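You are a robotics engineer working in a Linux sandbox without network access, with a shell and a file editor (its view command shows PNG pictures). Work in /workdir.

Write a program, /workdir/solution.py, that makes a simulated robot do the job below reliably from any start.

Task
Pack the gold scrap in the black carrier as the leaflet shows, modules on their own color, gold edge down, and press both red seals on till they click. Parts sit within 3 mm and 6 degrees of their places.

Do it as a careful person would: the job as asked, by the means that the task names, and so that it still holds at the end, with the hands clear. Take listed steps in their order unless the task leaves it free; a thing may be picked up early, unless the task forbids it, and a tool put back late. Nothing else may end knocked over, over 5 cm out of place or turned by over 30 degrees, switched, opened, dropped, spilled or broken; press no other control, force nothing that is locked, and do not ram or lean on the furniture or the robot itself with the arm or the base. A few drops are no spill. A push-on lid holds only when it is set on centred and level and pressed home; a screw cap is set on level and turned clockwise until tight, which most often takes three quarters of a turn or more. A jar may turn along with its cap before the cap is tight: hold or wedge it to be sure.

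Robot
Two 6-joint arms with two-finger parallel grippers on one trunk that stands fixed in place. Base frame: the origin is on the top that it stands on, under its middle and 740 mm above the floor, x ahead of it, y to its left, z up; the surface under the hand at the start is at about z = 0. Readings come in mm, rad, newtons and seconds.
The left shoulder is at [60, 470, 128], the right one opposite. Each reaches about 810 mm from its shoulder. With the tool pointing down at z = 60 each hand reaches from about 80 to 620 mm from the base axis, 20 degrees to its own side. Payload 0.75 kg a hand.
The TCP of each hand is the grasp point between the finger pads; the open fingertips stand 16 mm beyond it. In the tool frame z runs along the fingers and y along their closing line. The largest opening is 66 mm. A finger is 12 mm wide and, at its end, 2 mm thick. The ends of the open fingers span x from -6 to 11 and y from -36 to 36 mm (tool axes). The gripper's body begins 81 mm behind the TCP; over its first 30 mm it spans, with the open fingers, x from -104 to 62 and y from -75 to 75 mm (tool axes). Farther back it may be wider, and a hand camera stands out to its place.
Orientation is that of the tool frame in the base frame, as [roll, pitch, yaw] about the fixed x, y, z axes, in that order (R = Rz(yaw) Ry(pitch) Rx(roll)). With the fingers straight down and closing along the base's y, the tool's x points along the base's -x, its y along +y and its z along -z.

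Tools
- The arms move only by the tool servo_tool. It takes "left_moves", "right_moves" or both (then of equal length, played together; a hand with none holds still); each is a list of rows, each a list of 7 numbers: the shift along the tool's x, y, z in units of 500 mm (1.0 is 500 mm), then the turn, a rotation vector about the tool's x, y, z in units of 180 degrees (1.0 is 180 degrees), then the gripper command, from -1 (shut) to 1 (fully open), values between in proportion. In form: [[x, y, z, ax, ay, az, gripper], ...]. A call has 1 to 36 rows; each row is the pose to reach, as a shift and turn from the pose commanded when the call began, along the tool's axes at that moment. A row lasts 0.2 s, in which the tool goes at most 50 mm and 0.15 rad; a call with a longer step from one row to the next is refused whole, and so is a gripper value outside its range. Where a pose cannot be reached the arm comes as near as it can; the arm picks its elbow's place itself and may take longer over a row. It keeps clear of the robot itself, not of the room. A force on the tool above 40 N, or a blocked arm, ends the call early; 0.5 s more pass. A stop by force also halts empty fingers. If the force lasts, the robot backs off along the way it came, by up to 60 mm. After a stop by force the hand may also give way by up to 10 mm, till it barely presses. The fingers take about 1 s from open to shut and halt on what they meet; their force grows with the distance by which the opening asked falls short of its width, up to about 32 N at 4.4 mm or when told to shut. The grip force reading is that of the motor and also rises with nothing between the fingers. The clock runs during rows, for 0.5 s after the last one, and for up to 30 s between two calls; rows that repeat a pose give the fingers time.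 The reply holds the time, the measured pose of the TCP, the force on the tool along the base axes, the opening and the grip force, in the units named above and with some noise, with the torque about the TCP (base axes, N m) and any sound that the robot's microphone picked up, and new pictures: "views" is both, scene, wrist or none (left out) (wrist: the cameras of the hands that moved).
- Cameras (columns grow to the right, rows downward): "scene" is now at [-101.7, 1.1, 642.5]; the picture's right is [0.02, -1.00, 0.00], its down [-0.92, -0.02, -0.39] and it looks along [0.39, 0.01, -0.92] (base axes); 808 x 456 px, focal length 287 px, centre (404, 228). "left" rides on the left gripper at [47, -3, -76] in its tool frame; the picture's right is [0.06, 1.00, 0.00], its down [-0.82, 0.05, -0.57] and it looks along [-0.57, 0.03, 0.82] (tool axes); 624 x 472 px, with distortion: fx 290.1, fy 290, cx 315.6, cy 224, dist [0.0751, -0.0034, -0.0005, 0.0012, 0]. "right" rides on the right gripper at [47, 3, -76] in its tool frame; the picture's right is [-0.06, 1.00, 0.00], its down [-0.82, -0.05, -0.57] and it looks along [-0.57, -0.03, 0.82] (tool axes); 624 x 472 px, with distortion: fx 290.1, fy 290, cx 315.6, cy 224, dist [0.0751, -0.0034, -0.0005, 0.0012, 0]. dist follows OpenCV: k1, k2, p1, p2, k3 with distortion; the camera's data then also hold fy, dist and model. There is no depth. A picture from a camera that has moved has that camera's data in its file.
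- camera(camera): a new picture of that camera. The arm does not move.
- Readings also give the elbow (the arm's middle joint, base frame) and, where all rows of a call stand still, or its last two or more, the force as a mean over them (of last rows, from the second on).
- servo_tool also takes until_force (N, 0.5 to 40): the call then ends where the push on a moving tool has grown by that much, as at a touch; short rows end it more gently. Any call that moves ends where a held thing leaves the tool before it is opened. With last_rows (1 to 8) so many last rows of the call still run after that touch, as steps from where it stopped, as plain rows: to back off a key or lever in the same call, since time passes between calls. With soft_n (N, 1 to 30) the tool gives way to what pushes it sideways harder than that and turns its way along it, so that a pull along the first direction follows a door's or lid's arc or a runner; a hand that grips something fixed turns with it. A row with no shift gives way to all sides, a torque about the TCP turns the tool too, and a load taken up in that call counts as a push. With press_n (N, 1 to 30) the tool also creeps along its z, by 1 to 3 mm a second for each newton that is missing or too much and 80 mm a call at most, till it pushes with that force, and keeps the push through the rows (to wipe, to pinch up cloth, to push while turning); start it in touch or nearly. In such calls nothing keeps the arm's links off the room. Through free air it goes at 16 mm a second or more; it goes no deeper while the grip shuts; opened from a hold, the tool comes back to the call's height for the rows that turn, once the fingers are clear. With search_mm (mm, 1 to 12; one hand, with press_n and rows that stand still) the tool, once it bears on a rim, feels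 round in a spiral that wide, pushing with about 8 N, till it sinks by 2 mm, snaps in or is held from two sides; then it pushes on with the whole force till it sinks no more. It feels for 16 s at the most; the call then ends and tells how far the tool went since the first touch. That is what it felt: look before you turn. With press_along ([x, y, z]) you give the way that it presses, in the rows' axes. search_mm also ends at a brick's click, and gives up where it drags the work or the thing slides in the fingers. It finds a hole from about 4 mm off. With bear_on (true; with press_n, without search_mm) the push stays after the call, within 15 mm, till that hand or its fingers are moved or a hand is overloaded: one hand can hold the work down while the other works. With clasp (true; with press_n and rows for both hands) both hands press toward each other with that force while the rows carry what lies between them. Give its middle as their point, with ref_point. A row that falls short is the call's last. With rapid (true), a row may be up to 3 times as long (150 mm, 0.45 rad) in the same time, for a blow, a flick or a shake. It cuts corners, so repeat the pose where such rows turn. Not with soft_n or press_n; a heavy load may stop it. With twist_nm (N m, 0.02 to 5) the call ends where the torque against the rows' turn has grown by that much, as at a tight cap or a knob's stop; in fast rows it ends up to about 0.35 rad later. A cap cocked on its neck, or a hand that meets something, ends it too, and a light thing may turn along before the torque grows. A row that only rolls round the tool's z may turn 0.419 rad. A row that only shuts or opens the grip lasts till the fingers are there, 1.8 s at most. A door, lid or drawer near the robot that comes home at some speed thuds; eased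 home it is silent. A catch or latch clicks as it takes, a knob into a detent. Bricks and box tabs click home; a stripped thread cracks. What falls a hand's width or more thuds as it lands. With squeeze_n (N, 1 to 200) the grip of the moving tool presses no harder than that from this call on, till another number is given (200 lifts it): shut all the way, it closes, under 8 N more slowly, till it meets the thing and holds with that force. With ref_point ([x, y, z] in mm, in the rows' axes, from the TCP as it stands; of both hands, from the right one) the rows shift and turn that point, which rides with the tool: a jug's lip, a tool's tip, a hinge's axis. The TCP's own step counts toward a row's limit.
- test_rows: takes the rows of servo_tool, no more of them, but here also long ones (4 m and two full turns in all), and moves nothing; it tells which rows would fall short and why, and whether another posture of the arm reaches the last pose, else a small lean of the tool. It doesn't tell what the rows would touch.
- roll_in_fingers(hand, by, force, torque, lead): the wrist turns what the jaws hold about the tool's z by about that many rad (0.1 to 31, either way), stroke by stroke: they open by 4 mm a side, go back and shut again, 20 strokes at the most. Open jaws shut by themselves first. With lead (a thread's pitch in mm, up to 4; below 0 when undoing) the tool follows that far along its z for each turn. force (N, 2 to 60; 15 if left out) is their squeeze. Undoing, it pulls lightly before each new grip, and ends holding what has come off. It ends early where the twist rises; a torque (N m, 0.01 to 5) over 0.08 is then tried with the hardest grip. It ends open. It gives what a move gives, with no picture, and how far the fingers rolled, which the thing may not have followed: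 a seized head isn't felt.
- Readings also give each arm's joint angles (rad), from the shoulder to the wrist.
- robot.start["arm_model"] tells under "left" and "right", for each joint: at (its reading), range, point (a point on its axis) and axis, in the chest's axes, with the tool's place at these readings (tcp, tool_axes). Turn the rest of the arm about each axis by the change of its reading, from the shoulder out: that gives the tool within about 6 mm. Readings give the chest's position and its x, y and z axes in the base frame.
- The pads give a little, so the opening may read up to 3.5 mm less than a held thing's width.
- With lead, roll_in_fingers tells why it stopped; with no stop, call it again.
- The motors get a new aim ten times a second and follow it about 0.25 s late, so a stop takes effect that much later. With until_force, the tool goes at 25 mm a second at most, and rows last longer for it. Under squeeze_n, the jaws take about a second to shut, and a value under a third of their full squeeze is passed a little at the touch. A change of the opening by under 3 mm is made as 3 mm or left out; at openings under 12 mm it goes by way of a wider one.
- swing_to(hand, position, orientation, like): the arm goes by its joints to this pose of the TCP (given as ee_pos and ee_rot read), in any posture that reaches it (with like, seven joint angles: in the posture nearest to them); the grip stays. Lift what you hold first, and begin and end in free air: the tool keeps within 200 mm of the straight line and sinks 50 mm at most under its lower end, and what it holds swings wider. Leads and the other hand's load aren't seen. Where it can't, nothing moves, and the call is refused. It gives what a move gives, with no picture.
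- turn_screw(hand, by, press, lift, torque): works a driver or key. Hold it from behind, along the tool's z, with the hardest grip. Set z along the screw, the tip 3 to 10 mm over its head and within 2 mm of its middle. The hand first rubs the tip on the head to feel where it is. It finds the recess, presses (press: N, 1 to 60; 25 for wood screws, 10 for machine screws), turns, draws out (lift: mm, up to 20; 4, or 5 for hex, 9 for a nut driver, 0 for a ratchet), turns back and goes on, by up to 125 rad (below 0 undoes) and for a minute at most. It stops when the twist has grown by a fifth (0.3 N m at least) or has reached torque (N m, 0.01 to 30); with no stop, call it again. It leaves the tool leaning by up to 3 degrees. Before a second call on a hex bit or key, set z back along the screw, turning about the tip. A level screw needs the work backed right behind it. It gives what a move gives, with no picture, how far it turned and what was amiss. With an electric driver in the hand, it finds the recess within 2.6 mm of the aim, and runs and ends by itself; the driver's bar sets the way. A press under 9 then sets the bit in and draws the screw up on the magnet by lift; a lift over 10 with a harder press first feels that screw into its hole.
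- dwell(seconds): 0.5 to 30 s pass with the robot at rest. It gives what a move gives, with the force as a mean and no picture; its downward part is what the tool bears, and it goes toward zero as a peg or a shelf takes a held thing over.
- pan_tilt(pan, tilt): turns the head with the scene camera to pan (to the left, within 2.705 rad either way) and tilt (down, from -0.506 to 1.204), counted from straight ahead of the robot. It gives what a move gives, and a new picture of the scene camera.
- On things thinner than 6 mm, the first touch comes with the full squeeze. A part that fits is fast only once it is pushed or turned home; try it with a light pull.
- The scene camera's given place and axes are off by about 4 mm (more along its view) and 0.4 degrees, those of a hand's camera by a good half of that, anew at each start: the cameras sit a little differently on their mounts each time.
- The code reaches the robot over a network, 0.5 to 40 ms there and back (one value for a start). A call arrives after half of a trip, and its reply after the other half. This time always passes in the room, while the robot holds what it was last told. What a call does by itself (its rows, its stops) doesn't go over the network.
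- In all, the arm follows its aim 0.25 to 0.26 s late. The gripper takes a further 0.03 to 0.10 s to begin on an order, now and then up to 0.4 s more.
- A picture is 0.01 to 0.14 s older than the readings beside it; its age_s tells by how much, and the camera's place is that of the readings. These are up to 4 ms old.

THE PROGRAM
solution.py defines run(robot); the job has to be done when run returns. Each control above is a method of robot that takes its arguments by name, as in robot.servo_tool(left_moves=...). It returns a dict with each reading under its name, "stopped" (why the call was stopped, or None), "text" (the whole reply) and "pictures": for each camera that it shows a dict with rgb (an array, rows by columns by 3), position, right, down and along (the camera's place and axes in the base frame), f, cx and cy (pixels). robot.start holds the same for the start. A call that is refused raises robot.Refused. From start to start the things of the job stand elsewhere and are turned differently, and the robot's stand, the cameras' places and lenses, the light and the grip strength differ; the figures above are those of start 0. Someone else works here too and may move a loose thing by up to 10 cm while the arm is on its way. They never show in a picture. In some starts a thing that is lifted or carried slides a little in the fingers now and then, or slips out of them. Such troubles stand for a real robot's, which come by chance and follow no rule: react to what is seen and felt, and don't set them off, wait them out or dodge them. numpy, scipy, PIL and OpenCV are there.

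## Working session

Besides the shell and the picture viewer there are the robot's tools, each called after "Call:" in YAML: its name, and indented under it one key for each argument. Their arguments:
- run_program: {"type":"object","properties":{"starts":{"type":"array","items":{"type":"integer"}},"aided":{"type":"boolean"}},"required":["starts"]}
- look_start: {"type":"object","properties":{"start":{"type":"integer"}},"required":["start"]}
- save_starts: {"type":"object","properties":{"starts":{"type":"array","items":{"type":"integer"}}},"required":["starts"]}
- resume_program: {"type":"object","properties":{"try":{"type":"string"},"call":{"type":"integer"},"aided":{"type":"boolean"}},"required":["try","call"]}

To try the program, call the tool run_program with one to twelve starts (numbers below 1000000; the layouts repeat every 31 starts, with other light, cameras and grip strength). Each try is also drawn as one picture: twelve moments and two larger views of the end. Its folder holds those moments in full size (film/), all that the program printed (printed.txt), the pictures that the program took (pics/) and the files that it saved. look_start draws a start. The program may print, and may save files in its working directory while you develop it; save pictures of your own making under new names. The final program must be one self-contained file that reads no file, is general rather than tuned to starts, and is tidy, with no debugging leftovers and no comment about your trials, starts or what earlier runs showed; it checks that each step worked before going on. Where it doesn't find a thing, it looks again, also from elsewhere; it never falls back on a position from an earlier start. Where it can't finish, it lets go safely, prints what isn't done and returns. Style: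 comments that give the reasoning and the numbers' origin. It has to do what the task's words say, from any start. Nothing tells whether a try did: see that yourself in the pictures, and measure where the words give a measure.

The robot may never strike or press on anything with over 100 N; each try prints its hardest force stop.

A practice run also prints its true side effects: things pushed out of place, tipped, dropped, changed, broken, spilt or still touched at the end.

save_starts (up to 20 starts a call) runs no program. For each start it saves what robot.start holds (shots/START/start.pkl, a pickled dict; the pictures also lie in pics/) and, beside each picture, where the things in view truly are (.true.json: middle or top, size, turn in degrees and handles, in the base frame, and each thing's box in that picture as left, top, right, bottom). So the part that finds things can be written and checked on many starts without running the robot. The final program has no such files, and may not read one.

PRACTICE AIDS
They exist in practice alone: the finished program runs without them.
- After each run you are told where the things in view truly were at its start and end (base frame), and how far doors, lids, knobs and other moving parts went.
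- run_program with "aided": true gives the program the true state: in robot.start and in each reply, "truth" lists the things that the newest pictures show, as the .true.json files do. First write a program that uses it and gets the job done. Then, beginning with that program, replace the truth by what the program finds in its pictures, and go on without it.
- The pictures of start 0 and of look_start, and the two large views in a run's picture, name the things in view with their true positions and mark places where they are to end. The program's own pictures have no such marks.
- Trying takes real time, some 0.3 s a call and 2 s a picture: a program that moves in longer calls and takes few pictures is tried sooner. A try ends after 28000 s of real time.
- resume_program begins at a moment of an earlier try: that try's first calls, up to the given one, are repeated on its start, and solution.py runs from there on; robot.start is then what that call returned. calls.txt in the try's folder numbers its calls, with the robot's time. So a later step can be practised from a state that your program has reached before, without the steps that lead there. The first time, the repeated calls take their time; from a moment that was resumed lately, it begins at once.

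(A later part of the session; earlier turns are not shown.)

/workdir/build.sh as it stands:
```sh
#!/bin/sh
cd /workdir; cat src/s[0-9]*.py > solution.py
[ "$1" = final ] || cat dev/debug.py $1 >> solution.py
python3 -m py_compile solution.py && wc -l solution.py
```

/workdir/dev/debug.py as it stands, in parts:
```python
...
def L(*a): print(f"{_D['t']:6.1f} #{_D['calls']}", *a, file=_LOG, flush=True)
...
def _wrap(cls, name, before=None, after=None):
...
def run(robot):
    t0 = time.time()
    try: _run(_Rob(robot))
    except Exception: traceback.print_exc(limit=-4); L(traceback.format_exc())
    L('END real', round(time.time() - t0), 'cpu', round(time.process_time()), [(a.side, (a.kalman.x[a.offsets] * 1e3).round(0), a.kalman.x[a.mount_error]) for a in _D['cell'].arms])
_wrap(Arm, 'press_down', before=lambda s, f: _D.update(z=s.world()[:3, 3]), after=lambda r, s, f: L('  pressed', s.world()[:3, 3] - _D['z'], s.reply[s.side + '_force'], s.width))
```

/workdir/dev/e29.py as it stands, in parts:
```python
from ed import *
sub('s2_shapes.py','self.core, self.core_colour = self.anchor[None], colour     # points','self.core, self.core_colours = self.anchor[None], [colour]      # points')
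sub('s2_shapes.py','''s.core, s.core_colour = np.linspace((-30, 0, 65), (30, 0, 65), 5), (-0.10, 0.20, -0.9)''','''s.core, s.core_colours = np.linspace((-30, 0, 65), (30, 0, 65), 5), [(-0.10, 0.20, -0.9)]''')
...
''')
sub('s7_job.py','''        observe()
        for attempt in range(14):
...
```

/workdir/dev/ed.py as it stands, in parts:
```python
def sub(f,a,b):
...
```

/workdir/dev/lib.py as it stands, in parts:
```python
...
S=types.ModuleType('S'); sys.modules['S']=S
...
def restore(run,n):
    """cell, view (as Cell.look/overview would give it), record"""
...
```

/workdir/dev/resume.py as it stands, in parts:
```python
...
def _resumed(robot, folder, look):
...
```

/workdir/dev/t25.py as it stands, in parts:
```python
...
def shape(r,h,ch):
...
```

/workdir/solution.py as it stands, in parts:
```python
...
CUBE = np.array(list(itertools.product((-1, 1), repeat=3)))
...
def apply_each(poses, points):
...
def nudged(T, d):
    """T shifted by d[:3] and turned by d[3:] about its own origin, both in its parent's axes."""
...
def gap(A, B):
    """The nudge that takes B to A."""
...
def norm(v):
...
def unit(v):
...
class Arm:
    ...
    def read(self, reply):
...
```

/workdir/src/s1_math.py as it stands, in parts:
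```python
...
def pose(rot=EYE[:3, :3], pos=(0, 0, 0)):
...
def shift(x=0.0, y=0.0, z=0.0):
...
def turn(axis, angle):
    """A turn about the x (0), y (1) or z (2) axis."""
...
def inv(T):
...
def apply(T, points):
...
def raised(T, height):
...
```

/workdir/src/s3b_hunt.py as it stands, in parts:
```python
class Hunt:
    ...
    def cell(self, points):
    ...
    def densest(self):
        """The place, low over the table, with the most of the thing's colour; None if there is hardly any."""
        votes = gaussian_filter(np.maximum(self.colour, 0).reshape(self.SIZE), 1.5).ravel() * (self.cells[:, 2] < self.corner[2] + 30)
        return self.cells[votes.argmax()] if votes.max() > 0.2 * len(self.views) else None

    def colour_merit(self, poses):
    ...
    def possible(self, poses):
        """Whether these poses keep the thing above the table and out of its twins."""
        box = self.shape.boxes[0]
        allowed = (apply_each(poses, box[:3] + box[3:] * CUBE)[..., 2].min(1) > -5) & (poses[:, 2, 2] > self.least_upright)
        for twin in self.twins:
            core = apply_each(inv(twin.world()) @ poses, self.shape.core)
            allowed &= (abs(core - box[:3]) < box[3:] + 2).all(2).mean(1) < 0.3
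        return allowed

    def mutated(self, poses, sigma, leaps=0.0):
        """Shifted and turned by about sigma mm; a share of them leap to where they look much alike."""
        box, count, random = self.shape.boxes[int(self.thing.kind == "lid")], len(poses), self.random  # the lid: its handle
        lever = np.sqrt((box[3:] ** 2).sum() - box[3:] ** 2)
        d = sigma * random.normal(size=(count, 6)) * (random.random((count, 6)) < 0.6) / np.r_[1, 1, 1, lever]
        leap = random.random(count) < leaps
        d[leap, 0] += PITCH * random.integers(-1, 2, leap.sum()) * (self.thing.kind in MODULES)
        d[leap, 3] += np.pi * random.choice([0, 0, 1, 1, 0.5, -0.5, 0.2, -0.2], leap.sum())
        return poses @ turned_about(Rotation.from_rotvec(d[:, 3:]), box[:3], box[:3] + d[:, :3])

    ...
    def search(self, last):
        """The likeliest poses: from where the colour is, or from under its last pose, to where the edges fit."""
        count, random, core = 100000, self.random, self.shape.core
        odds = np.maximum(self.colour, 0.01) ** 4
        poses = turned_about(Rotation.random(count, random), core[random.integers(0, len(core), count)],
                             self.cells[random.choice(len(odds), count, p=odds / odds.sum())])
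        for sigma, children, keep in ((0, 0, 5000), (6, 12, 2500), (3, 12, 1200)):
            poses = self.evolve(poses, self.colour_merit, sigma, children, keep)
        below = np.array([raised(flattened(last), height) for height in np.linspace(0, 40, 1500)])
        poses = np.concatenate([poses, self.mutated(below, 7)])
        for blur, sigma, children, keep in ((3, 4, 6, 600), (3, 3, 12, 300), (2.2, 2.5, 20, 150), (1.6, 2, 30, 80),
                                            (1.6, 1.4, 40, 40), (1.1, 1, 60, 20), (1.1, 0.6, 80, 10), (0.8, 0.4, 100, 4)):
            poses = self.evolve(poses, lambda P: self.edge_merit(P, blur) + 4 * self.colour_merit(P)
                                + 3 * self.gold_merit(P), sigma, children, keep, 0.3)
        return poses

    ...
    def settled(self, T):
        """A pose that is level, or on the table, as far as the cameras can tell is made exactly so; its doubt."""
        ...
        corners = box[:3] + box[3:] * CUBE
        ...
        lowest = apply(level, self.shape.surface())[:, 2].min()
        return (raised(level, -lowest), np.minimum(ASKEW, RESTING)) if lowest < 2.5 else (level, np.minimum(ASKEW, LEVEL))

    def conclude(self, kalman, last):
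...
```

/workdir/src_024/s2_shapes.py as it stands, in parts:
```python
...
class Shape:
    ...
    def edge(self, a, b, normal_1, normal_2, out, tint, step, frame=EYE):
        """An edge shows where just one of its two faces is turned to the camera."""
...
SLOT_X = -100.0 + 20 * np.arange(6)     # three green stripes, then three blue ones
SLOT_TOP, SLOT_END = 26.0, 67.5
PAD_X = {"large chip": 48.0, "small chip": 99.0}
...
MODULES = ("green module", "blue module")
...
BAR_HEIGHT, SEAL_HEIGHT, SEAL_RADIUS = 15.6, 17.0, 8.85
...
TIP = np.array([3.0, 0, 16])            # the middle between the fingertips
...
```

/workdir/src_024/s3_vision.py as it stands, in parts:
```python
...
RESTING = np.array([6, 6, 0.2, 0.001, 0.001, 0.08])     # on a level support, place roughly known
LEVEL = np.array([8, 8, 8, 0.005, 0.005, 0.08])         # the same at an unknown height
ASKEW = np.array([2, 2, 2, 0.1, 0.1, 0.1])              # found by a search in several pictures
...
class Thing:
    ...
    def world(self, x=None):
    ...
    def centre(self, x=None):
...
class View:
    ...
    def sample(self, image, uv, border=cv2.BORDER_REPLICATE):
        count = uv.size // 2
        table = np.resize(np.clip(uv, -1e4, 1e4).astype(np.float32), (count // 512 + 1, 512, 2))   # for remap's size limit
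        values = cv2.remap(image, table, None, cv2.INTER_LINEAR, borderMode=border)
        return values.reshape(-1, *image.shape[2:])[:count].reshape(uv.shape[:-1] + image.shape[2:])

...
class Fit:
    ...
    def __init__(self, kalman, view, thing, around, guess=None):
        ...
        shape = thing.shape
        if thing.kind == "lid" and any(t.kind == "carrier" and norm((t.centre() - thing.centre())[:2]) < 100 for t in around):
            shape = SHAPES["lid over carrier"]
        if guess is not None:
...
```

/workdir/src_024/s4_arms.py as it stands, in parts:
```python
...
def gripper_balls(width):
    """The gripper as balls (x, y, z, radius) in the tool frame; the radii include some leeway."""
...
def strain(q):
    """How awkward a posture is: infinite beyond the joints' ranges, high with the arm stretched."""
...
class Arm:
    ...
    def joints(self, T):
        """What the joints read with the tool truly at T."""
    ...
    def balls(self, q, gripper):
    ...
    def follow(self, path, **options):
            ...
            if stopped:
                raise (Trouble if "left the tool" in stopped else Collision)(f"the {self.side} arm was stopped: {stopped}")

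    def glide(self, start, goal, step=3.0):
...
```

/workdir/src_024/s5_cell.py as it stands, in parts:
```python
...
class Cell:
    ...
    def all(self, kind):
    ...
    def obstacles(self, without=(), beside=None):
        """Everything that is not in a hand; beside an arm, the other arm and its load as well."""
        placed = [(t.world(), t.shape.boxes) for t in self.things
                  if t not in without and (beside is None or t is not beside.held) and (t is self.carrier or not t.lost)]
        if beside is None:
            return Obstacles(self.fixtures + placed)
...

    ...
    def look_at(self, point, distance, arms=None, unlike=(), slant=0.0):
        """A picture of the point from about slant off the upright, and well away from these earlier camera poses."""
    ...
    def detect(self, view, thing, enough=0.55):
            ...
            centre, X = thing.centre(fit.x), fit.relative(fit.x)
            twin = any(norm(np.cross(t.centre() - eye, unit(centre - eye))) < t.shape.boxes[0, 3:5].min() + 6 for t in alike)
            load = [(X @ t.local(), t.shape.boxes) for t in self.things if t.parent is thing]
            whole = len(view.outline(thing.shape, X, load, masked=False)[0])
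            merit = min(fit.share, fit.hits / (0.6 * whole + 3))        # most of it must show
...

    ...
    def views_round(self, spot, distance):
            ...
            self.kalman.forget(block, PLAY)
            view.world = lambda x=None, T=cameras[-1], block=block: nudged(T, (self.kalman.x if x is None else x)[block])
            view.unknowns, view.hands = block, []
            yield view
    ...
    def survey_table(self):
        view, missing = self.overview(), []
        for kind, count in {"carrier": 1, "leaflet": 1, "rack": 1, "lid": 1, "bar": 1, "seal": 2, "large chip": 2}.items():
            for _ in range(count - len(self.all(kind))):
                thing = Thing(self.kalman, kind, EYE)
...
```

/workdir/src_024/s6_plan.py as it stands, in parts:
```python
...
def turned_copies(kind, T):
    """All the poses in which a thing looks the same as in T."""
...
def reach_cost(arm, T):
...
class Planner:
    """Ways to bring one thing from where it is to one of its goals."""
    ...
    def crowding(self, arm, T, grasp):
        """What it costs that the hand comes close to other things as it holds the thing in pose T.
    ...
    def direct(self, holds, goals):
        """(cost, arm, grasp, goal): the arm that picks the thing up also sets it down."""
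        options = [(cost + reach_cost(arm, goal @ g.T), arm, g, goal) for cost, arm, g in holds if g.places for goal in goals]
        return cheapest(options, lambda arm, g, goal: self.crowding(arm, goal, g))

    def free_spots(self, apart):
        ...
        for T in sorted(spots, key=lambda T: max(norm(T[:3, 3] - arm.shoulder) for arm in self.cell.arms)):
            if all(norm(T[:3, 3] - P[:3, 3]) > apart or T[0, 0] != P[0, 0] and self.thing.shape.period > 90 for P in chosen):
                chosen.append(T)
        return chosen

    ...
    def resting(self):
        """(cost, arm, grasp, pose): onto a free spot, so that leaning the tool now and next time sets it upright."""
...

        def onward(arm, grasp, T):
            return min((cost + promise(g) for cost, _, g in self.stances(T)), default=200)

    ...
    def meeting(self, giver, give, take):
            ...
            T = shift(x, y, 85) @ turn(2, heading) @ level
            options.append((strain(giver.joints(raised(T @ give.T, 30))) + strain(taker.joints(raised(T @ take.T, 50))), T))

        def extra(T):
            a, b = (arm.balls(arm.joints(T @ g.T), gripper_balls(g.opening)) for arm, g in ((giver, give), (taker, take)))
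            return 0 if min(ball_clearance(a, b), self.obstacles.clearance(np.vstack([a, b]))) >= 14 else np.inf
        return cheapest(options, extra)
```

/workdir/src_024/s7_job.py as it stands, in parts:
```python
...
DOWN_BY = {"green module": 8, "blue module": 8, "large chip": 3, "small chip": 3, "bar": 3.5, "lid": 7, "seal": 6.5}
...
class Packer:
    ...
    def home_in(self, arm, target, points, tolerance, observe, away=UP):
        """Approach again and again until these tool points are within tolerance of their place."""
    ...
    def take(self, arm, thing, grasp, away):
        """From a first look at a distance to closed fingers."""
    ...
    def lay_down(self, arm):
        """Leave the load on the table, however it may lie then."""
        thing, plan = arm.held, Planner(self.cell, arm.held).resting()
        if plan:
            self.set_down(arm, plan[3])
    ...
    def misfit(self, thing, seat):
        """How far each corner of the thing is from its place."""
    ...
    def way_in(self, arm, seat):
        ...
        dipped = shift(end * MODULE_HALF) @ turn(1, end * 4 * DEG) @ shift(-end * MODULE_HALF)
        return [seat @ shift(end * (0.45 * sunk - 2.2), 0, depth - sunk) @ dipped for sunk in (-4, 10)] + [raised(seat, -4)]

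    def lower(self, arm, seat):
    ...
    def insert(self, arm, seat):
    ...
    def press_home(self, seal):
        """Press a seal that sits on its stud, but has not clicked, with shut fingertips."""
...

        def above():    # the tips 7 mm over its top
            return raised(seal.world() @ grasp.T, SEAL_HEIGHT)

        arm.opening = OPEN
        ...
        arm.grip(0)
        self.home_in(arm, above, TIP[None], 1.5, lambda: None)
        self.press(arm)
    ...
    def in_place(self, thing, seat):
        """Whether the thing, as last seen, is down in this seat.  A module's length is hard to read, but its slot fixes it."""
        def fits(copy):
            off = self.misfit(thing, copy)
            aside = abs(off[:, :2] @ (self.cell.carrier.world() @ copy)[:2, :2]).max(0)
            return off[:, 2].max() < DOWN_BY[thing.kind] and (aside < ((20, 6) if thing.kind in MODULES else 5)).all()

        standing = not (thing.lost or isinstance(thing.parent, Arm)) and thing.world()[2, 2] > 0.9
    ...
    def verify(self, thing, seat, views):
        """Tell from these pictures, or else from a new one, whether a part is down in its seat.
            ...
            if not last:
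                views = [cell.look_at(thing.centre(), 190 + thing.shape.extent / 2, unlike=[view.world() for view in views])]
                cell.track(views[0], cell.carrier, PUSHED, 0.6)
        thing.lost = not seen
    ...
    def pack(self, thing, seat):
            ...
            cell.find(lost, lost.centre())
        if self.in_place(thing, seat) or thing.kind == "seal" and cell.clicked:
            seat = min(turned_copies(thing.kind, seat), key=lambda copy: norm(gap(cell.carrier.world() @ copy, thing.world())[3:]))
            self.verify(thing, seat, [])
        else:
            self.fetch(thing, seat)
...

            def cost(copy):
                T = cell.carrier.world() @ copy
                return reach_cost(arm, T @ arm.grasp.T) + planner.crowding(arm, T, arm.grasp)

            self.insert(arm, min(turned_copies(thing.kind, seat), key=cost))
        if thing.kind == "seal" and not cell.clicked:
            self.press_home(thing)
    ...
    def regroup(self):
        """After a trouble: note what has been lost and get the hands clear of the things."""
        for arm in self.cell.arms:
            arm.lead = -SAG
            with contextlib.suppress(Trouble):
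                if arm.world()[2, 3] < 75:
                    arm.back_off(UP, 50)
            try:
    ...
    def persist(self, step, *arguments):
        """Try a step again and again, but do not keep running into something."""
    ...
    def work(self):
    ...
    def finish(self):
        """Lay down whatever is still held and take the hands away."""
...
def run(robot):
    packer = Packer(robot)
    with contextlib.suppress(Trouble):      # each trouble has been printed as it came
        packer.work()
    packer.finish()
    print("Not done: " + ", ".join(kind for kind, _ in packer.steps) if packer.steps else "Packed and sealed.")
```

Call:
resume_program:
  try: "024_start68"
  call: 579

```text
start 68: the program ran to its end; ended at 1061 s after 16 calls; force stops 0; side effects: none; picture: runs/026_start68/film.png
truly, at the start (base frame, mm): shipping carrier middle [183.0, 189.0, 26.0], turned -15.0 degrees; memory module middle [235.0, -81.0, 23.0], turned -90.0 degrees; memory module middle [235.0, -159.0, 23.0], turned -90.0 degrees; memory module middle [235.0, -107.0, 23.0], turned -90.0 degrees; memory module middle [235.0, -185.0, 23.0], turned -90.0 degrees; memory module middle [235.0, -55.0, 23.0], turned -90.0 degrees; memory module middle [235.0, -133.0, 23.0], turned -90.0 degrees; large ceramic chip middle [380.0, -18.0, 20.0], turned -96.0 degrees; large ceramic chip middle [380.0, -165.0, 20.0], turned -90.0 degrees; small ceramic chip middle [371.0, -99.0, 20.0], turned -86.0 degrees; small ceramic chip middle [380.0, -230.0, 20.0], turned -90.0 degrees; keeper bar middle [404.0, 274.0, 8.0], turned -97.0 degrees; carrier lid middle [298.0, 570.0, 37.0], turned 97.0 degrees; press seal middle [393.0, 164.0, 9.0],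 turned 89.0 degrees; press seal middle [551.0, -114.0, 9.0], turned -55.0 degrees; dead circuit board middle [600.0, -390.0, 8.0], turned -85.0 degrees
truly, at the end (base frame, mm): shipping carrier middle [181.0, 181.0, 26.0], turned -14.0 degrees; memory module middle [84.0, 205.0, 23.0], turned -14.0 degrees; memory module middle [123.0, 195.0, 23.0], turned -14.0 degrees; memory module middle [103.0, 200.0, 23.0], turned -14.0 degrees; memory module middle [181.0, 181.0, 23.0], turned -14.0 degrees; memory module middle [142.0, 190.0, 23.0], turned 166.0 degrees; memory module middle [162.0, 186.0, 23.0], turned -14.0 degrees; large ceramic chip middle [219.0, 133.0, 18.0], turned 166.0 degrees; large ceramic chip middle [236.0, 206.0, 18.0], turned -14.0 degrees; small ceramic chip middle [268.0, 120.0, 18.0], turned 166.0 degrees; small ceramic chip middle [285.0, 194.0, 18.0], turned -104.0 degrees; keeper bar middle [132.0, 192.0, 46.0], turned -14.0 degrees; carrier lid middle [181.0, 181.0, 45.0], turned 166.0 degrees; press seal middle [33.0, 217.0, 22.0], turned 60.0 degrees; press seal middle [551.0, -114.0, 9.0], turned -55.0 degrees
```

```bash
cd /workdir && ls runs | tail -2; grep -E " k[0-9]|touch|heard" runs/026_start68/log.txt | cut -c1-130
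```

```text
025_start68
026_start68
1050.9 #587 touch F [0.3, 0.6, 3.3] M [0.02, 0.04, -0.03] tip [ 4.78  0.17 18.45] aim-q [-3.85  0.26 -1.64  3.44 -2.75 -4.97] Fals
1053.6 #589 k1 F [-0.2, 0.2, 10.5] M [0.0, 0.08, 0.01] tip [ 4.7   0.04 18.16] aim-q [-3.55  5.56  4.28  3.24 -1.65 -4.38] False
1056.2 #591 k2 F [0.3, 1.0, 15.9] M [0.06, 0.1, -0.06] tip [ 5.27 -0.02 17.8 ] aim-q [ 0.98 10.9   8.62 -7.41  0.16  1.15] False
1057.3 #592    !! servo_tool None ['heard: snap']
1058.8 #593 k3 F [-0.7, -1.3, 19.5] M [0.0, 0.08, 0.0] tip [ 5.01  0.06 17.3 ] aim-q [ 0.24 16.07 14.09 -4.99  1.75 -3.75] True
```

```bash
cd /workdir/dev && cat > e32.py <<'E'
from ed import *
sub('s7_job.py','''        def above():    # the tips 7 mm over its top
            return raised(seal.world() @ grasp.T, SEAL_HEIGHT)
''','''        # Leaning tips touch with one corner.  Off the seal's middle, it would cock the seal on its stud.
        corner = TIP - (4.8 * np.sign(round(grasp.T[2, 0], 1)), 0, 0)

        def above():    # that corner 7 mm over its top
            return seal.world() @ pose(grasp.T[:3, :3], (0, 0, SEAL_HEIGHT + 7)) @ shift(*-corner)
''')
sub('s7_job.py','self.home_in(arm, above, TIP[None], 1.5, lambda: None)','self.home_in(arm, above, corner[None], 1.2, lambda: None)')
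E
python3 e32.py; cd ..; cat > dev/exp.py <<'E'
def _run(robot):
    p = _resumed(robot, '024_start68', 186); cell = p.cell
    seal = next(t for t in cell.all('seal') if t.parent is cell.carrier)
    p.press_home(seal)
_wrap(Arm, 'press_down', after=lambda r, s, f: L('   tip', apply(inv(next(t for t in _D['cell'].all('seal') if t.parent is _D['cell'].carrier).world()) @ s.world(), TIP)))
E
./build.sh "dev/resume.py dev/exp.py"
```

```text
2321 solution.py
```

Call:
resume_program:
  try: "024_start68"
  call: 579

```text
start 68: the program ran to its end; ended at 1056 s after 10 calls; force stops 0; side effects: none; picture: runs/027_start68/film.png
truly, at the start (base frame, mm): shipping carrier middle [183.0, 189.0, 26.0], turned -15.0 degrees; memory module middle [235.0, -81.0, 23.0], turned -90.0 degrees; memory module middle [235.0, -159.0, 23.0], turned -90.0 degrees; memory module middle [235.0, -107.0, 23.0], turned -90.0 degrees; memory module middle [235.0, -185.0, 23.0], turned -90.0 degrees; memory module middle [235.0, -55.0, 23.0], turned -90.0 degrees; memory module middle [235.0, -133.0, 23.0], turned -90.0 degrees; large ceramic chip middle [380.0, -18.0, 20.0], turned -96.0 degrees; large ceramic chip middle [380.0, -165.0, 20.0], turned -90.0 degrees; small ceramic chip middle [371.0, -99.0, 20.0], turned -86.0 degrees; small ceramic chip middle [380.0, -230.0, 20.0], turned -90.0 degrees; keeper bar middle [404.0, 274.0, 8.0], turned -97.0 degrees; carrier lid middle [298.0, 570.0, 37.0], turned 97.0 degrees; press seal middle [393.0, 164.0, 9.0], turned 89.0 degrees; press seal middle [551.0, -114.0, 9.0], turned -55.0 degrees; dead circuit board middle [600.0, -390.0, 8.0], turned -85.0 degrees
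truly, at the end (base frame, mm): shipping carrier middle [181.0, 181.0, 26.0], turned -14.0 degrees; memory module middle [84.0, 205.0, 23.0], turned -14.0 degrees; memory module middle [123.0, 195.0, 23.0], turned -14.0 degrees; memory module middle [103.0, 200.0, 23.0], turned -14.0 degrees; memory module middle [181.0, 181.0, 23.0], turned -14.0 degrees; memory module middle [142.0, 190.0, 23.0], turned 166.0 degrees; memory module middle [162.0, 185.0, 23.0], turned -14.0 degrees; large ceramic chip middle [218.0, 133.0, 18.0], turned 166.0 degrees; large ceramic chip middle [236.0, 206.0, 18.0], turned -14.0 degrees; small ceramic chip middle [268.0, 120.0, 18.0], turned 166.0 degrees; small ceramic chip middle [285.0, 194.0, 18.0], turned -104.0 degrees; keeper bar middle [132.0, 192.0, 46.0], turned -14.0 degrees; carrier lid middle [181.0, 181.0, 45.0], turned 166.0 degrees; press seal middle [33.0, 217.0, 22.0], turned 60.0 degrees; press seal middle [551.0, -114.0, 9.0], turned -55.0 degrees
```

```bash
cd /workdir && cut -c1-130 runs/027_start68/log.txt
```

```text
   0.0 #579 press_home seal1
1039.8 #581   look 187 left
1039.8 #581    ok   seal1 35/43e2.5s0.6 35/43e2.5s0.6 [ 30.2 218.1  14.5] yaw -13.5 tilt 0.3  
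1041.5 #582   grip l 0 -> 0.0 F 14.7
1044.1 #583   approach l miss [ 0.15 -0.81  0.46  2.73 -4.07  0.96] lead [-3. -0. -3.  5.  1. -7.] q2 2.36
1046.8 #584   approach l miss [ 0.63  1.19 -0.6   0.25  5.51  1.36] lead [-2. -4.  2.  2. -5. -4.] q2 2.38
1049.5 #585   approach l miss [-0.11 -0.03  0.19 -0.05 -6.22  0.86] lead [-5. -2. -1.  6. -3. -9.] q2 2.38
1052.5 #586    !! servo_tool None ['heard: snap']
1052.5 #586   pressed [ 0.02  0.1  -7.79] [0.5, 2.6, 13.5] 0.0
1052.5 #586    tip [ 4.75  0.02 17.23]
1055.6 #589 END real 13 cpu 1 [('left', array([ -3.,   2.,   3.,  30.,  20., -22.]), array([-0.66,  1.72,  0.9 , -0.  , -0.  ,  0.
```

```bash
cd /workdir && grep -n -E "TROUBLE|!!" runs/024_start73/log.txt | cut -c1-200; echo; grep -n -E "TROUBLE|!!|ERR" runs/019_start12/log.txt | awk -F'#' '{split($2,a," "); if (a[1]>985 && a[1]<1066) print}' | grep -E "lid|TROUBLE|seal" | cut -c1-190 | tail -24
```

```text
696: 779.0 #470    !! servo_tool None ['heard: snap']
733: 815.5 #494 TROUBLE the seal does not go down into its place
759: 836.3 #508    !! servo_tool stopped in row 4 (right hand): the force on the tool passed its limit at 43 N (the readings are from after the stop); the commanded pose is now the measured one []
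775: 853.7 #520    !! servo_tool None ['heard: snap']

1248:1984.6 #988    ok   lid0 38/46e2.8s1.7 38/45e2.8s1.5 [306.  350.9  57.1] yaw 84.7 tilt 0.3 nudge [-0.18 -0.35 -0.1   0.3  -0.25 -0.19] ERR [-3.1 -0.3  1.1] true yaw -96.0 tilt 0
1255:2005.1 #997    ok   lid0 35/77e1.2s4.9 41/89e0.9s2.8 [239.3 -22.8  54.6] yaw -102.3 tilt 2.7 nudge [ 0.75 -0.34 -0.08  0.29  0.67 -0.21] ERR [2.  0.4 3.6] true yaw 77.0 tilt 1
1256:2005.1 #997    ok   lid0 24/43e0.4s5.4 44/47e3.4s2.3 [239.3 -24.1  48.4] yaw -102.3 tilt 1.7 nudge [ 0.34 -0.07  6.29  0.04 -0.37 -0.17] ERR [ 2.  -0.2 -2.6] true yaw 77.0 tilt 1
1262:2008.7 #1000    ok   lid0 59/90e2.1s5.5 53/80e2.1s2.0 [235.8 -25.2  30.2] yaw -102.8 tilt 0.4 nudge [-0.36 -0.09  6.15  0.04 -1.03 -0.15] ERR [-0.2  1.6  0.2] true yaw 77.0 tilt 1
1263:2008.7 #1000    ok   lid0 41/48e2.9s1.2 41/48e2.9s0.4 [235.7 -25.6  30.1] yaw -102.8 tilt 0.2 nudge [-0.76 -0.06  6.42  0.01 -1.28 -0.18] ERR [-0.2  1.3  0.1] true yaw 77.0 tilt 1
1269:2012.2 #1003    ok   lid0 59/89e2.2s1.1 60/89e2.8s1.0 [235.6 -30.4  28.6] yaw -103.0 tilt 0.5 nudge [-0.92 -0.04  6.43 -0.01 -1.44 -0.21] ERR [-0.5  1.9 -0.4] true yaw 76.0 tilt 1
1270:2012.2 #1003    ok   lid0 42/48e3.0s0.4 42/48e3.0s0.3 [235.7 -30.3  28.6] yaw -103.0 tilt 0.4 nudge [-0.82 -0.02  6.44 -0.02 -1.32 -0.22] ERR [-0.5  1.9 -0.4] true yaw 76.0 tilt 1
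1275:2015.0 #1006    ok   lid0 56/62e3.0s2.3 62/84e2.4s0.9 [237.1 -29.5   9.4] yaw -103.2 tilt 0.5 nudge [-1.38 -0.02  6.55 -0.03 -1.85 -0.21] ERR [-0.1  1.7 -0.6] true yaw 76.0 tilt 1
1276:2015.0 #1006    ok   lid0 41/49e2.7s1.3 42/49e2.9s1.8 [237.2 -29.4   9.7] yaw -103.2 tilt 0.5 nudge [-1.27  0.    6.21 -0.05 -1.69 -0.22] ERR [-0.1  1.7 -0.3] true yaw 76.0 tilt 1
1286:2020.9 #1012    ok   lid0 79/89e3.5s1.7 [237.6 -31.1  10.3] yaw -104.0 tilt 1.1  ERR [-0.   0.3  0.3] true yaw 76.0 tilt 1
1287:2020.9 #1012    ok   lid0 74/83e2.9s2.1 [237.3 -30.5  10.5] yaw -103.6 tilt 0.8  ERR [-0.1  0.8  0.4] true yaw 76.0 tilt 1
1292:2031.8 #1016    ok   seal0 38/40e2.8s2.0 38/40e2.8s1.2 [475.4 -12.1   0. ] yaw 0.5 tilt 0.0  ERR [-0.6  2.9 -0.7] true yaw 79.0 tilt 0
1298:2042.0 #1023    ok   seal0 22/22e3.3s1.2 14/14e2.8s0.5 [475.3 -11.4  50.4] yaw 0.8 tilt 2.0 nudge [ 0.51  0.11 -1.13  0.01 -1.61  0.  ] ERR [0.5 3.9 1.7] true yaw 80.0 tilt 1
1302:2047.6 #1026    ok   seal0 22/22e3.2s0.7 22/22e3.2s0.2 [ 206.2 -178.    73.5] yaw 9.4 tilt 0.8 nudge [ 0.74  0.12 -1.29  0.03 -1.34  0.  ] ERR [ 1.2 -0.1  0.8] true yaw 89.0 tilt 2
1306:2050.4 #1028    ok   seal0 20/22e2.5s0.3 20/22e2.5s0.1 [ 203.3 -176.8   38.8] yaw 9.5 tilt 0.6 nudge [ 0.76  0.13 -1.42  0.04 -1.42  0.  ] ERR [1.2 0.2 2.1] true yaw 89.0 tilt 2
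1310:2053.4 #1030    ok   seal0 21/22e2.8s0.2 21/22e2.8s0.1 [ 204.1 -177.5   28.1] yaw 9.5 tilt 0.2 nudge [ 0.81  0.12 -1.47  0.06 -1.45  0.01] ERR [1.1 0.5 1.4] true yaw 89.0 tilt 1
1314:2056.4 #1032    ok   seal0 20/22e2.6s0.1 20/22e2.6s0.1 [ 203.9 -177.9   28.8] yaw 9.5 tilt 0.2 nudge [ 0.82  0.11 -1.49  0.08 -1.46  0.01] ERR [0.9 0.  2.1] true yaw 89.0 tilt 1
1319:2062.1 #1035    ok   seal0 22/22e3.0s0.1 14/14e2.8s0.4 [ 204.5 -177.4   29.3] yaw 9.2 tilt 0.4 nudge [ 0.86  0.11 -1.51  0.09 -1.39  0.01] ERR [ 1.5 -0.5  1.6] true yaw 89.0 tilt 2
1323:2065.0 #1037    ok   seal0 20/22e2.6s0.1 13/14e2.6s0.3 [ 203.7 -177.6   29. ] yaw 9.7 tilt 0.1 nudge [ 0.83  0.11 -1.53  0.1  -1.53  0.02] ERR [1.7 0.4 1.3] true yaw 89.0 tilt 1
1326:2066.8 #1039    ok   seal0 26/26e2.8s0.7 23/23e3.1s0.5 [ 203.5 -177.7   17.6] yaw 9.3 tilt 0.5 nudge [ 0.78  0.09 -1.62  0.08 -2.09  0.01] ERR [1.6 0.3 0.9] true yaw 91.0 tilt 5
1337:2081.0 #1048    ok   seal0 24/24e2.8s2.3 [ 203.5 -178.    18.9] yaw 9.5 tilt 1.4  ERR [1.6 0.2 2.2] true yaw 95.0 tilt 1
1342:2095.6 #1054    ok   seal0 30/39e2.5s1.6 30/39e2.5s1.5 [ 203.6 -178.4   14.1] yaw 9.5 tilt 0.5  ERR [ 1.6 -0.4 -2.6] true yaw 95.0 tilt 1
1352:2117.2 #1064 TROUBLE the seal has not clicked
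```

```bash
cd /workdir/dev && cat > tr.py <<'E'
from lib import *
import os
run=sys.argv[1]
for n in map(int,sys.argv[2:]):
    d=_U=None
    c,v,d=restore(run,n); tr=d['truth']; tr=tr if isinstance(tr,list) else tr['things']
    C=next((o for o in tr if o['name']=='shipping carrier'),None)
    print(n,d['side'],d['call'])
    T=S.shift(*C['centre'][:2])@S.turn(2,np.arctan2(c.carrier.world()[1,0],c.carrier.world()[0,0]))
    for o in tr: print('  ',o['name'][:14],S.apply(S.inv(T),o['centre']).round(1),o['yaw'],o['tilt'])
E
grep -E "#1012   look" ../runs/019_start12/log.txt; python3 tr.py 019_start12 $(grep -E "#1012   look" ../runs/019_start12/log.txt | awk '{print $4}' | tail -1) 2>&1 | tail -18; sed -n '716,778p' ../runs/024_start73/log.txt | grep -v -E "look|carrier0|approach" | cut -c1-200
```

```text
2020.9 #1012   look 371 left
371 left 1012
   shipping carri [-0.  0. 26.] 76.0 0
   memory module [ -63.4 -124.6    9. ] -95.0 90
   memory module [-299.8 -132.4   22. ] 82.0 90
   memory module [-100.7    0.2   23. ] 76.0 0
   memory module [-0.  0. 23.] 76.0 0
   memory module [-40.   -0.1  23. ] 76.0 0
   memory module [-131.9 -112.8   10. ] 100.0 90
   large ceramic  [ 46.9 -38.4  18. ] -13.0 0
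   large ceramic  [47.9 36.8 20. ] -13.0 7
   small ceramic  [  93.4 -145.6    4. ] -44.0 180
   small ceramic  [98.4 36.2 18. ] -13.0 0
   keeper bar [-49.5   0.8  46. ] 76.0 0
   carrier lid [-1.  -0.2 47. ] 76.0 1
   press seal [  68.8 -229.4    9. ] 79.0 0
   press seal [-197.4 -409.4    9. ] 127.0 0
   packing leafle [  80.1 -366.4  133. ] -91.0 0
 798.7 #484    ok   seal0 16/18e2.9s1.1 20/21e3.0s2.1 [ 347.  -276.5   59. ] yaw -0.2 tilt 1.0 nudge [ 0.79  0.04 -0.9   0.05 -1.51  0.  ] ERR [ 2.  -1.6  1.3] true yaw -71.0 tilt 0
 798.7 #484 insert right [152.    0.   13.2] yaw -67.5 tilt 0.0
 806.5 #487    ok   seal0 18/22e2.6s5.1 18/22e2.6s0.4 [ 267.4 -217.6   71.3] yaw -164.0 tilt 1.7 nudge [ 1.57  0.02 -0.53 -0.   -2.93 -0.  ] ERR [1.4 1.7 4.6] true yaw 125.0 tilt 3
 809.3 #489    ok   seal0 18/22e2.6s0.7 19/23e2.5s1.1 [ 264.4 -216.6   36.5] yaw -164.1 tilt 0.9 nudge [ 1.53  0.04 -0.6  -0.01 -3.66  0.  ] ERR [1.4 1.5 3.8] true yaw 125.0 tilt 4
 812.3 #491    ok   seal0 18/22e2.7s0.3 18/23e2.5s1.0 [ 264.4 -216.5   28.2] yaw -163.9 tilt 0.4 nudge [ 1.5   0.05 -0.61 -0.01 -3.89  0.  ] ERR [1.4 1.5 4.5] true yaw 126.0 tilt 5
 814.1 #493    ok   seal0 11/21e1.4s3.0 21/27e2.1s0.7 [ 265.1 -216.2   20.2] yaw -163.7 tilt 5.1 nudge [ 0.99 -0.07 -2.25  0.01 -9.07 -0.  ] ERR [1.1 1.5 5.5] true yaw 126.0 tilt 0
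 814.1 #493   misfit [0.3 0.9 7. ] z [7. 7. 7. 7.] F [-2.6, -2.2, 10.2] w 16.8 aim-q [-0.6 -1.7 -2.4]
 815.5 #494 TROUBLE the seal does not go down into its place
 815.5 #494 regroup
 817.0 #495 PACK seal0 [152.    0.   13.2] yaw 0.0 tilt 0.0
 817.0 #495   plan direct 1 0.2
 817.0 #495 insert right [152.    0.   13.2] yaw -67.5 tilt 0.0
 818.4 #497    ok   seal0 26/28e2.7s0.6 19/23e2.5s0.8 [ 265.6 -213.7   75.4] yaw -163.7 tilt 0.6 nudge [ 0.95 -0.04 -2.1   0.11 -9.18  0.01] ERR [1.5 1.3 5.7] true yaw 126.0 tilt 5
 821.2 #499    ok   seal0 23/27e2.2s0.3 18/23e2.0s0.7 [ 265.7 -213.9   40.6] yaw -163.7 tilt 0.6 nudge [ 0.94 -0.05 -2.09  0.2  -9.19  0.02] ERR [1.6 2.1 5.9] true yaw 126.0 tilt 6
 824.2 #501    ok   seal0 23/28e2.0s0.3 18/23e1.9s0.5 [ 265.6 -215.9   29.5] yaw -163.7 tilt 0.4 nudge [ 0.86 -0.06 -2.03  0.24 -9.38  0.03] ERR [1.5 1.1 5.8] true yaw 126.0 tilt 5
 827.2 #503    ok   seal0 23/28e2.0s0.2 23/28e2.0s0.2 [ 264.7 -215.9   29.1] yaw -163.7 tilt 0.2 nudge [ 0.85 -0.07 -1.99  0.28 -9.29  0.03] ERR [1.7 1.2 5.4] true yaw 126.0 tilt 5
 829.0 #505    ok   seal0 12/14e1.8s1.9 14/14e2.8s1.0 [ 265.1 -216.6   16.2] yaw -163.9 tilt 2.2 nudge [ -1.75  -0.06   0.91   0.29 -11.72   0.03] ERR [1.1 0.7 1.5] true yaw 125.0 tilt 1
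 829.0 #505   misfit [0.2 0.2 3. ] z [3. 3. 3. 3.] F [-2.8, -6.1, 14.1] w 16.8 aim-q [-0.4 -2.  -3.5]
 832.2 #506   pressed [ 0.01 -1.51 -0.05] [-2.3, -3.8, 14.0] 16.8
 835.1 #507   pressed [ 0.88  2.88 -9.7 ] [-4.3, -2.4, 16.1] 16.8
 836.3 #508    !! servo_tool stopped in row 4 (right hand): the force on the tool passed its limit at 43 N (the readings are from after the stop); the commanded pose is now the measured one []
 836.3 #508   pressed [-0.04  0.31 -0.27] [-0.1, -0.4, 3.1] 16.8
 836.3 #508 release right
 838.0 #510   grip r 32 -> 31.7 F 0.1
 840.8 #512   grip r 66 -> 65.8 F 0.1
 841.5 #514 verify seal0 [152.    0.   13.2] yaw -67.5 tilt 0.0 [<<run_path>.View object at 0x7fea995eb1b0>]
 841.5 #514    ok   seal0 37/40e2.6s1.1 [ 264.4 -217.6   15.6] yaw -163.7 tilt 1.7  ERR [0.5 0.6 0.9] true yaw 113.0 tilt 0
 841.5 #514   misfit [-0.6 -0.6  2.4] z [2.4 2.4 2.4 2.4] 
 841.5 #514 press_home seal0
 843.8 #516    ok   seal0 27/35e2.2s1.6 26/35e2.0s1.6 [ 264.8 -217.2   14.3] yaw -163.7 tilt 0.6  ERR [ 0.8  0.8 -0.4] true yaw 113.0 tilt 0
 845.6 #517   grip r 0 -> 0.0 F 19.1
 853.7 #520    !! servo_tool None ['heard: snap']
 853.7 #520   pressed [ 0.27  0.3  -8.65] [-4.0, -5.2, 17.8] 0.0
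 856.9 #523 park left
 863.5 #526 park right
```

```bash
cd /workdir && ./build.sh final && awk 'length>120{print FILENAME":"FNR": "length}' src/s*.py; python3 - <<'E'
import ast,re,collections
s=open('/workdir/solution.py').read(); t=ast.parse(s)
loads=collections.Counter(n.id for n in ast.walk(t) if isinstance(n,ast.Name) and isinstance(n.ctx,ast.Load))
attrs=collections.Counter(n.attr for n in ast.walk(t) if isinstance(n,ast.Attribute) and isinstance(n.ctx,ast.Load))
for n in t.body:
    names=[]
    if isinstance(n,(ast.FunctionDef,ast.ClassDef)): names=[n.name]
    if isinstance(n,ast.Assign): names=[x.id for tg in n.targets for x in ast.walk(tg) if isinstance(x,ast.Name)]
    if isinstance(n,(ast.Import,ast.ImportFrom)): names=[(a.asname or a.name) for a in n.names]
    for x in names:
        if not loads[x]: print('unused',x)
    if isinstance(n,ast.ClassDef):
        for m in n.body:
            if isinstance(m,ast.FunctionDef) and not attrs[m.name] and not m.name.startswith('__'): print('unused method',n.name,m.name)
for n in ast.walk(t):
    if isinstance(n,ast.Attribute) and isinstance(n.ctx,ast.Store) and not attrs[n.attr]: print('unused attr',n.attr)
    if isinstance(n,ast.FunctionDef):
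        l={x.id for x in ast.walk(n) if isinstance(x,ast.Name) and isinstance(x.ctx,ast.Load)}
        for x in {x.id for x in ast.walk(n) if isinstance(x,ast.Name) and isinstance(x.ctx,ast.Store)}|{a.arg for a in n.args.args}:
            if x not in l and x not in('_','self'): print('unused local',n.name,x)
E
grep -n -i -E "start|trial|tries|earlier|run\b" solution.py | grep -E '#|"""' | cut -c1-170
```

```text
2200 solution.py
src/s3_vision.py:118: 123
src/s3_vision.py:225: 126
src/s3b_hunt.py:12: 123
src/s3b_hunt.py:43: 134
src/s3b_hunt.py:83: 123
src/s3b_hunt.py:91: 124
src/s3b_hunt.py:119: 122
src/s3b_hunt.py:150: 122
src/s4_arms.py:141: 123
src/s5_cell.py:45: 121
src/s5_cell.py:225: 125
src/s5_cell.py:252: 121
src/s5_cell.py:297: 123
src/s6_plan.py:105: 126
src/s6_plan.py:119: 125
src/s6_plan.py:191: 124
src/s6_plan.py:194: 122
src/s7_job.py:232: 124
src/s7_job.py:321: 127
src/s7_job.py:353: 125
src/s7_job.py:389: 131
unused SLOT_END
unused run
unused local onward arm
unused local onward grasp
109:# Arm kinematics (link lengths and joint ranges as robot.start["arm_model"] gives them)
810:        # The least height of its upright axis.  A chip may lean on its block from the start, but only a fall
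964:JOINT_ERROR = np.full(6, 0.025)     # readings are off by up to 6 degrees in all, anew at each start
980:    """An arm has run into something."""
1330:        """A picture of the point from about slant off the upright, and well away from these earlier camera poses."""
```

```bash
cd /workdir/dev && cat > e33.py <<'E'
from ed import *
sub('s2_shapes.py','SLOT_TOP, SLOT_END = 26.0, 67.5','SLOT_TOP = 26.0')
sub('s3_vision.py','''        count = uv.size // 2
        table = np.resize(np.clip(uv, -1e4, 1e4).astype(np.float32), (count // 512 + 1, 512, 2))   # for remap's size limit
''','''        count = uv.size // 2        # laid out in rows of 512, since remap limits a table's sides
        table = np.resize(np.clip(uv, -1e4, 1e4).astype(np.float32), (count // 512 + 1, 512, 2))
''')
sub('s3_vision.py','''        if thing.kind == "lid" and any(t.kind == "carrier" and norm((t.centre() - thing.centre())[:2]) < 100 for t in around):
''','''        if thing.kind == "lid" and any(norm((t.centre() - thing.centre())[:2]) < 100
                                       for t in around if t.kind == "carrier"):
''')
sub('s3b_hunt.py','''        # The least height of its upright axis.  A chip may lean on its block from the start, but only a fall
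        # turns a thing over, and a module cannot come to rest on its top edge.
        self.least_upright = 0.8 if thing.kind == "lid" else 0.5 if not fallen else -0.7 if thing.kind in MODULES else -1.1
''','''        # The least height of its upright axis.  An untouched chip may lean on its block, but only a fall
        # turns a thing over, and a module cannot come to rest on its top edge.
        after_fall = -0.7 if thing.kind in MODULES else -1.1
        self.least_upright = 0.8 if thing.kind == "lid" else after_fall if fallen else 0.5
''')
sub('s3b_hunt.py','''        votes = gaussian_filter(np.maximum(self.colour, 0).reshape(self.SIZE), 1.5).ravel() * (self.cells[:, 2] < self.corner[2] + 30)
''','''        votes = gaussian_filter(np.maximum(self.colour, 0).reshape(self.SIZE), 1.5).ravel()
        votes *= self.cells[:, 2] < self.corner[2] + 30
''')
sub('s3b_hunt.py','''        allowed = (apply_each(poses, box[:3] + box[3:] * CUBE)[..., 2].min(1) > -5) & (poses[:, 2, 2] > self.least_upright)
''','''        lowest = apply_each(poses, box[:3] + box[3:] * CUBE)[..., 2].min(1)
        allowed = (lowest > -5) & (poses[:, 2, 2] > self.least_upright)
''')
sub('s3b_hunt.py','''        box, count, random = self.shape.boxes[int(self.thing.kind == "lid")], len(poses), self.random  # the lid: its handle
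''','''        count, random = len(poses), self.random
        box = self.shape.boxes[int(self.thing.kind == "lid")]       # the lid turns about its handle
''')
sub('s3b_hunt.py','''        for blur, sigma, children, keep in ((3, 4, 6, 600), (3, 3, 12, 300), (2.2, 2.5, 20, 150), (1.6, 2, 30, 80),
                                            (1.6, 1.4, 40, 40), (1.1, 1, 60, 20), (1.1, 0.6, 80, 10), (0.8, 0.4, 100, 4)):
''','''        # Ever sharper pictures, smaller steps and fewer survivors.
        for blur, sigma, children, keep in ((3, 4, 6, 600), (3, 3, 12, 300), (2.2, 2.5, 20, 150),
                                            (1.6, 2, 30, 80), (1.6, 1.4, 40, 40), (1.1, 1, 60, 20),
                                            (1.1, 0.6, 80, 10), (0.8, 0.4, 100, 4)):
''')
sub('s3b_hunt.py','''        return (raised(level, -lowest), np.minimum(ASKEW, RESTING)) if lowest < 2.5 else (level, np.minimum(ASKEW, LEVEL))
''','''        if lowest < 2.5:
            return raised(level, -lowest), np.minimum(ASKEW, RESTING)
        return level, np.minimum(ASKEW, LEVEL)
''')
sub('s4_arms.py','# readings are off by up to 6 degrees in all, anew at each start','# the readings are specified to be off by up to 6 degrees in all')
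sub('s4_arms.py','''                raise (Trouble if "left the tool" in stopped else Collision)(f"the {self.side} arm was stopped: {stopped}")
''','''                trouble = Trouble if "left the tool" in stopped else Collision
                raise trouble(f"the {self.side} arm was stopped: {stopped}")
''')
sub('s5_cell.py','''        placed = [(t.world(), t.shape.boxes) for t in self.things
                  if t not in without and (beside is None or t is not beside.held) and (t is self.carrier or not t.lost)]
''','''        placed = [(t.world(), t.shape.boxes) for t in self.things if t not in without
                  and (beside is None or t is not beside.held) and (t is self.carrier or not t.lost)]
''')
sub('s5_cell.py','''            twin = any(norm(np.cross(t.centre() - eye, unit(centre - eye))) < t.shape.boxes[0, 3:5].min() + 6 for t in alike)
''','''            twin = any(norm(np.cross(t.centre() - eye, unit(centre - eye))) < t.shape.boxes[0, 3:5].min() + 6
                       for t in alike)
''')
sub('s5_cell.py','''            view.world = lambda x=None, T=cameras[-1], block=block: nudged(T, (self.kalman.x if x is None else x)[block])
''','''            view.world = lambda x=None, T=cameras[-1], i=block: nudged(T, (self.kalman.x if x is None else x)[i])
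''')
sub('s5_cell.py','''        for kind, count in {"carrier": 1, "leaflet": 1, "rack": 1, "lid": 1, "bar": 1, "seal": 2, "large chip": 2}.items():
''','''        counts = {"carrier": 1, "leaflet": 1, "rack": 1, "lid": 1, "bar": 1, "seal": 2, "large chip": 2}
        for kind, count in counts.items():
''')
sub('s6_plan.py','''        options = [(cost + reach_cost(arm, goal @ g.T), arm, g, goal) for cost, arm, g in holds if g.places for goal in goals]
''','''        options = [(cost + reach_cost(arm, goal @ g.T), arm, g, goal)
                   for cost, arm, g in holds if g.places for goal in goals]
''')
sub('s6_plan.py','''            if all(norm(T[:3, 3] - P[:3, 3]) > apart or T[0, 0] != P[0, 0] and self.thing.shape.period > 90 for P in chosen):
''','''            if all(norm(T[:3, 3] - P[:3, 3]) > apart or T[0, 0] != P[0, 0] and self.thing.shape.period > 90
                   for P in chosen):
''')
sub('s6_plan.py','''        def onward(arm, grasp, T):
''','''        def onward(_arm, _grasp, T):
''')
sub('s6_plan.py','''            options.append((strain(giver.joints(raised(T @ give.T, 30))) + strain(taker.joints(raised(T @ take.T, 50))), T))
''','''            postures = giver.joints(raised(T @ give.T, 30)), taker.joints(raised(T @ take.T, 50))
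            options.append((sum(map(strain, postures)), T))
''')
sub('s6_plan.py','''            a, b = (arm.balls(arm.joints(T @ g.T), gripper_balls(g.opening)) for arm, g in ((giver, give), (taker, take)))
''','''            a, b = (arm.balls(arm.joints(T @ g.T), gripper_balls(g.opening))
                    for arm, g in ((giver, give), (taker, take)))
''')
sub('s7_job.py','''        return [seat @ shift(end * (0.45 * sunk - 2.2), 0, depth - sunk) @ dipped for sunk in (-4, 10)] + [raised(seat, -4)]
''','''        slant = [seat @ shift(end * (0.45 * sunk - 2.2), 0, depth - sunk) @ dipped for sunk in (-4, 10)]
        return slant + [raised(seat, -4)]
''')
sub('s7_job.py','''        """Whether the thing, as last seen, is down in this seat.  A module's length is hard to read, but its slot fixes it."""
        def fits(copy):
            off = self.misfit(thing, copy)
            aside = abs(off[:, :2] @ (self.cell.carrier.world() @ copy)[:2, :2]).max(0)
            return off[:, 2].max() < DOWN_BY[thing.kind] and (aside < ((20, 6) if thing.kind in MODULES else 5)).all()
''','''        """Whether the thing, as last seen, is down in this seat."""
        # The seats leave 1 mm of play, so a part that is down and near is within the task's 3 mm.
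        near = (20, 6) if thing.kind in MODULES else 5      # where a module is along its length is hard to read

        def fits(T):
            off = self.misfit(thing, T)
            aside = abs(off[:, :2] @ (self.cell.carrier.world() @ T)[:2, :2]).max(0)
            return off[:, 2].max() < DOWN_BY[thing.kind] and (aside < near).all()
''')
sub('s7_job.py','''                views = [cell.look_at(thing.centre(), 190 + thing.shape.extent / 2, unlike=[view.world() for view in views])]
''','''                cameras = [view.world() for view in views]
                views = [cell.look_at(thing.centre(), 190 + thing.shape.extent / 2, unlike=cameras)]
''')
sub('s7_job.py','''        if self.in_place(thing, seat) or thing.kind == "seal" and cell.clicked:
            seat = min(turned_copies(thing.kind, seat), key=lambda copy: norm(gap(cell.carrier.world() @ copy, thing.world())[3:]))
            self.verify(thing, seat, [])
''','''        seats = turned_copies(thing.kind, seat)
        if self.in_place(thing, seat) or thing.kind == "seal" and cell.clicked:
            self.verify(thing, min(seats, key=lambda T: norm(gap(cell.carrier.world() @ T, thing.world())[3:])), [])
''')
sub('s7_job.py','''            def cost(copy):
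                T = cell.carrier.world() @ copy
                return reach_cost(arm, T @ arm.grasp.T) + planner.crowding(arm, T, arm.grasp)

            self.insert(arm, min(turned_copies(thing.kind, seat), key=cost))
''','''            def cost(option):
                T = cell.carrier.world() @ option
                return reach_cost(arm, T @ arm.grasp.T) + planner.crowding(arm, T, arm.grasp)

            self.insert(arm, min(seats, key=cost))
''')
sub('s7_job.py','''    with contextlib.suppress(Trouble):      # each trouble has been printed as it came
        packer.work()
    packer.finish()
    print("Not done: " + ", ".join(kind for kind, _ in packer.steps) if packer.steps else "Packed and sealed.")
''','''    try:
        with contextlib.suppress(Trouble):      # each trouble has been printed as it came
            packer.work()
    finally:
        packer.finish()
        print("Not done: " + ", ".join(kind for kind, _ in packer.steps) if packer.steps else "Packed and sealed.")
''')
sub('s7_job.py','''        for arm in self.cell.arms:
            with contextlib.suppress(Trouble):
                if arm.held:
                    self.lay_down(arm)
''','''        for arm in self.cell.arms:
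            with contextlib.suppress(Trouble):
                self.persist(self.lay_down, arm)
''')
sub('s7_job.py','''        """Leave the load on the table, however it may lie then."""
        thing, plan = arm.held, Planner(self.cell, arm.held).resting()
''','''        """Leave the load, if there is one, on the table, however it may lie then."""
        thing = arm.held
        plan = thing and Planner(self.cell, thing).resting()
''')
E
python3 e33.py && cd .. && ./build.sh final && awk 'length>120{print FILENAME":"FNR": "length}' src/s*.py; sed -i "s/'cpu', round(time.process_time()),/'cpu', round(time.process_time()), 'rss', __import__('resource').getrusage(0).ru_maxrss \/\/ 1024,/" dev/debug.py; grep -c rss dev/debug.py; grep -n -A2 "^def run\|^class Hunt\|^# The arms" solution.py | head -5; tail -3 src/s3b_hunt.py | cat -A | cut -c1-60; df -h /workdir | tail -1
```

```text
2223 solution.py
1
804:class Hunt:
805-    """The search, in several pictures at once, for a thing that may have fallen and may lie anyhow."""
806-    CELL, SIZE = 4.0, np.array([71, 71, 24])        # a grid over 28 x 28 x 9 cm
--
971:# The arms
        trial = self.refined(kalman, *self.settled(T))[3]$
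        kalman.x, kalman.P = trial.x, trial.P$
        return True$
/dev/vda        252G   19G   63G  24% /
```

```bash
cd /workdir && printf '\n\n' >> src/s3b_hunt.py && ./build.sh && rm -rf src_028 && cp -r src src_028 && cd dev && OMP_NUM_THREADS=1 python3 r77.py 024_start77 10 11 12 | tail -2
```

```text
2327 solution.py
search 201 4 5.074815273284912
True 201 [ 434.5 -344.3   16.7] yaw -0.0 tilt 0.1
```

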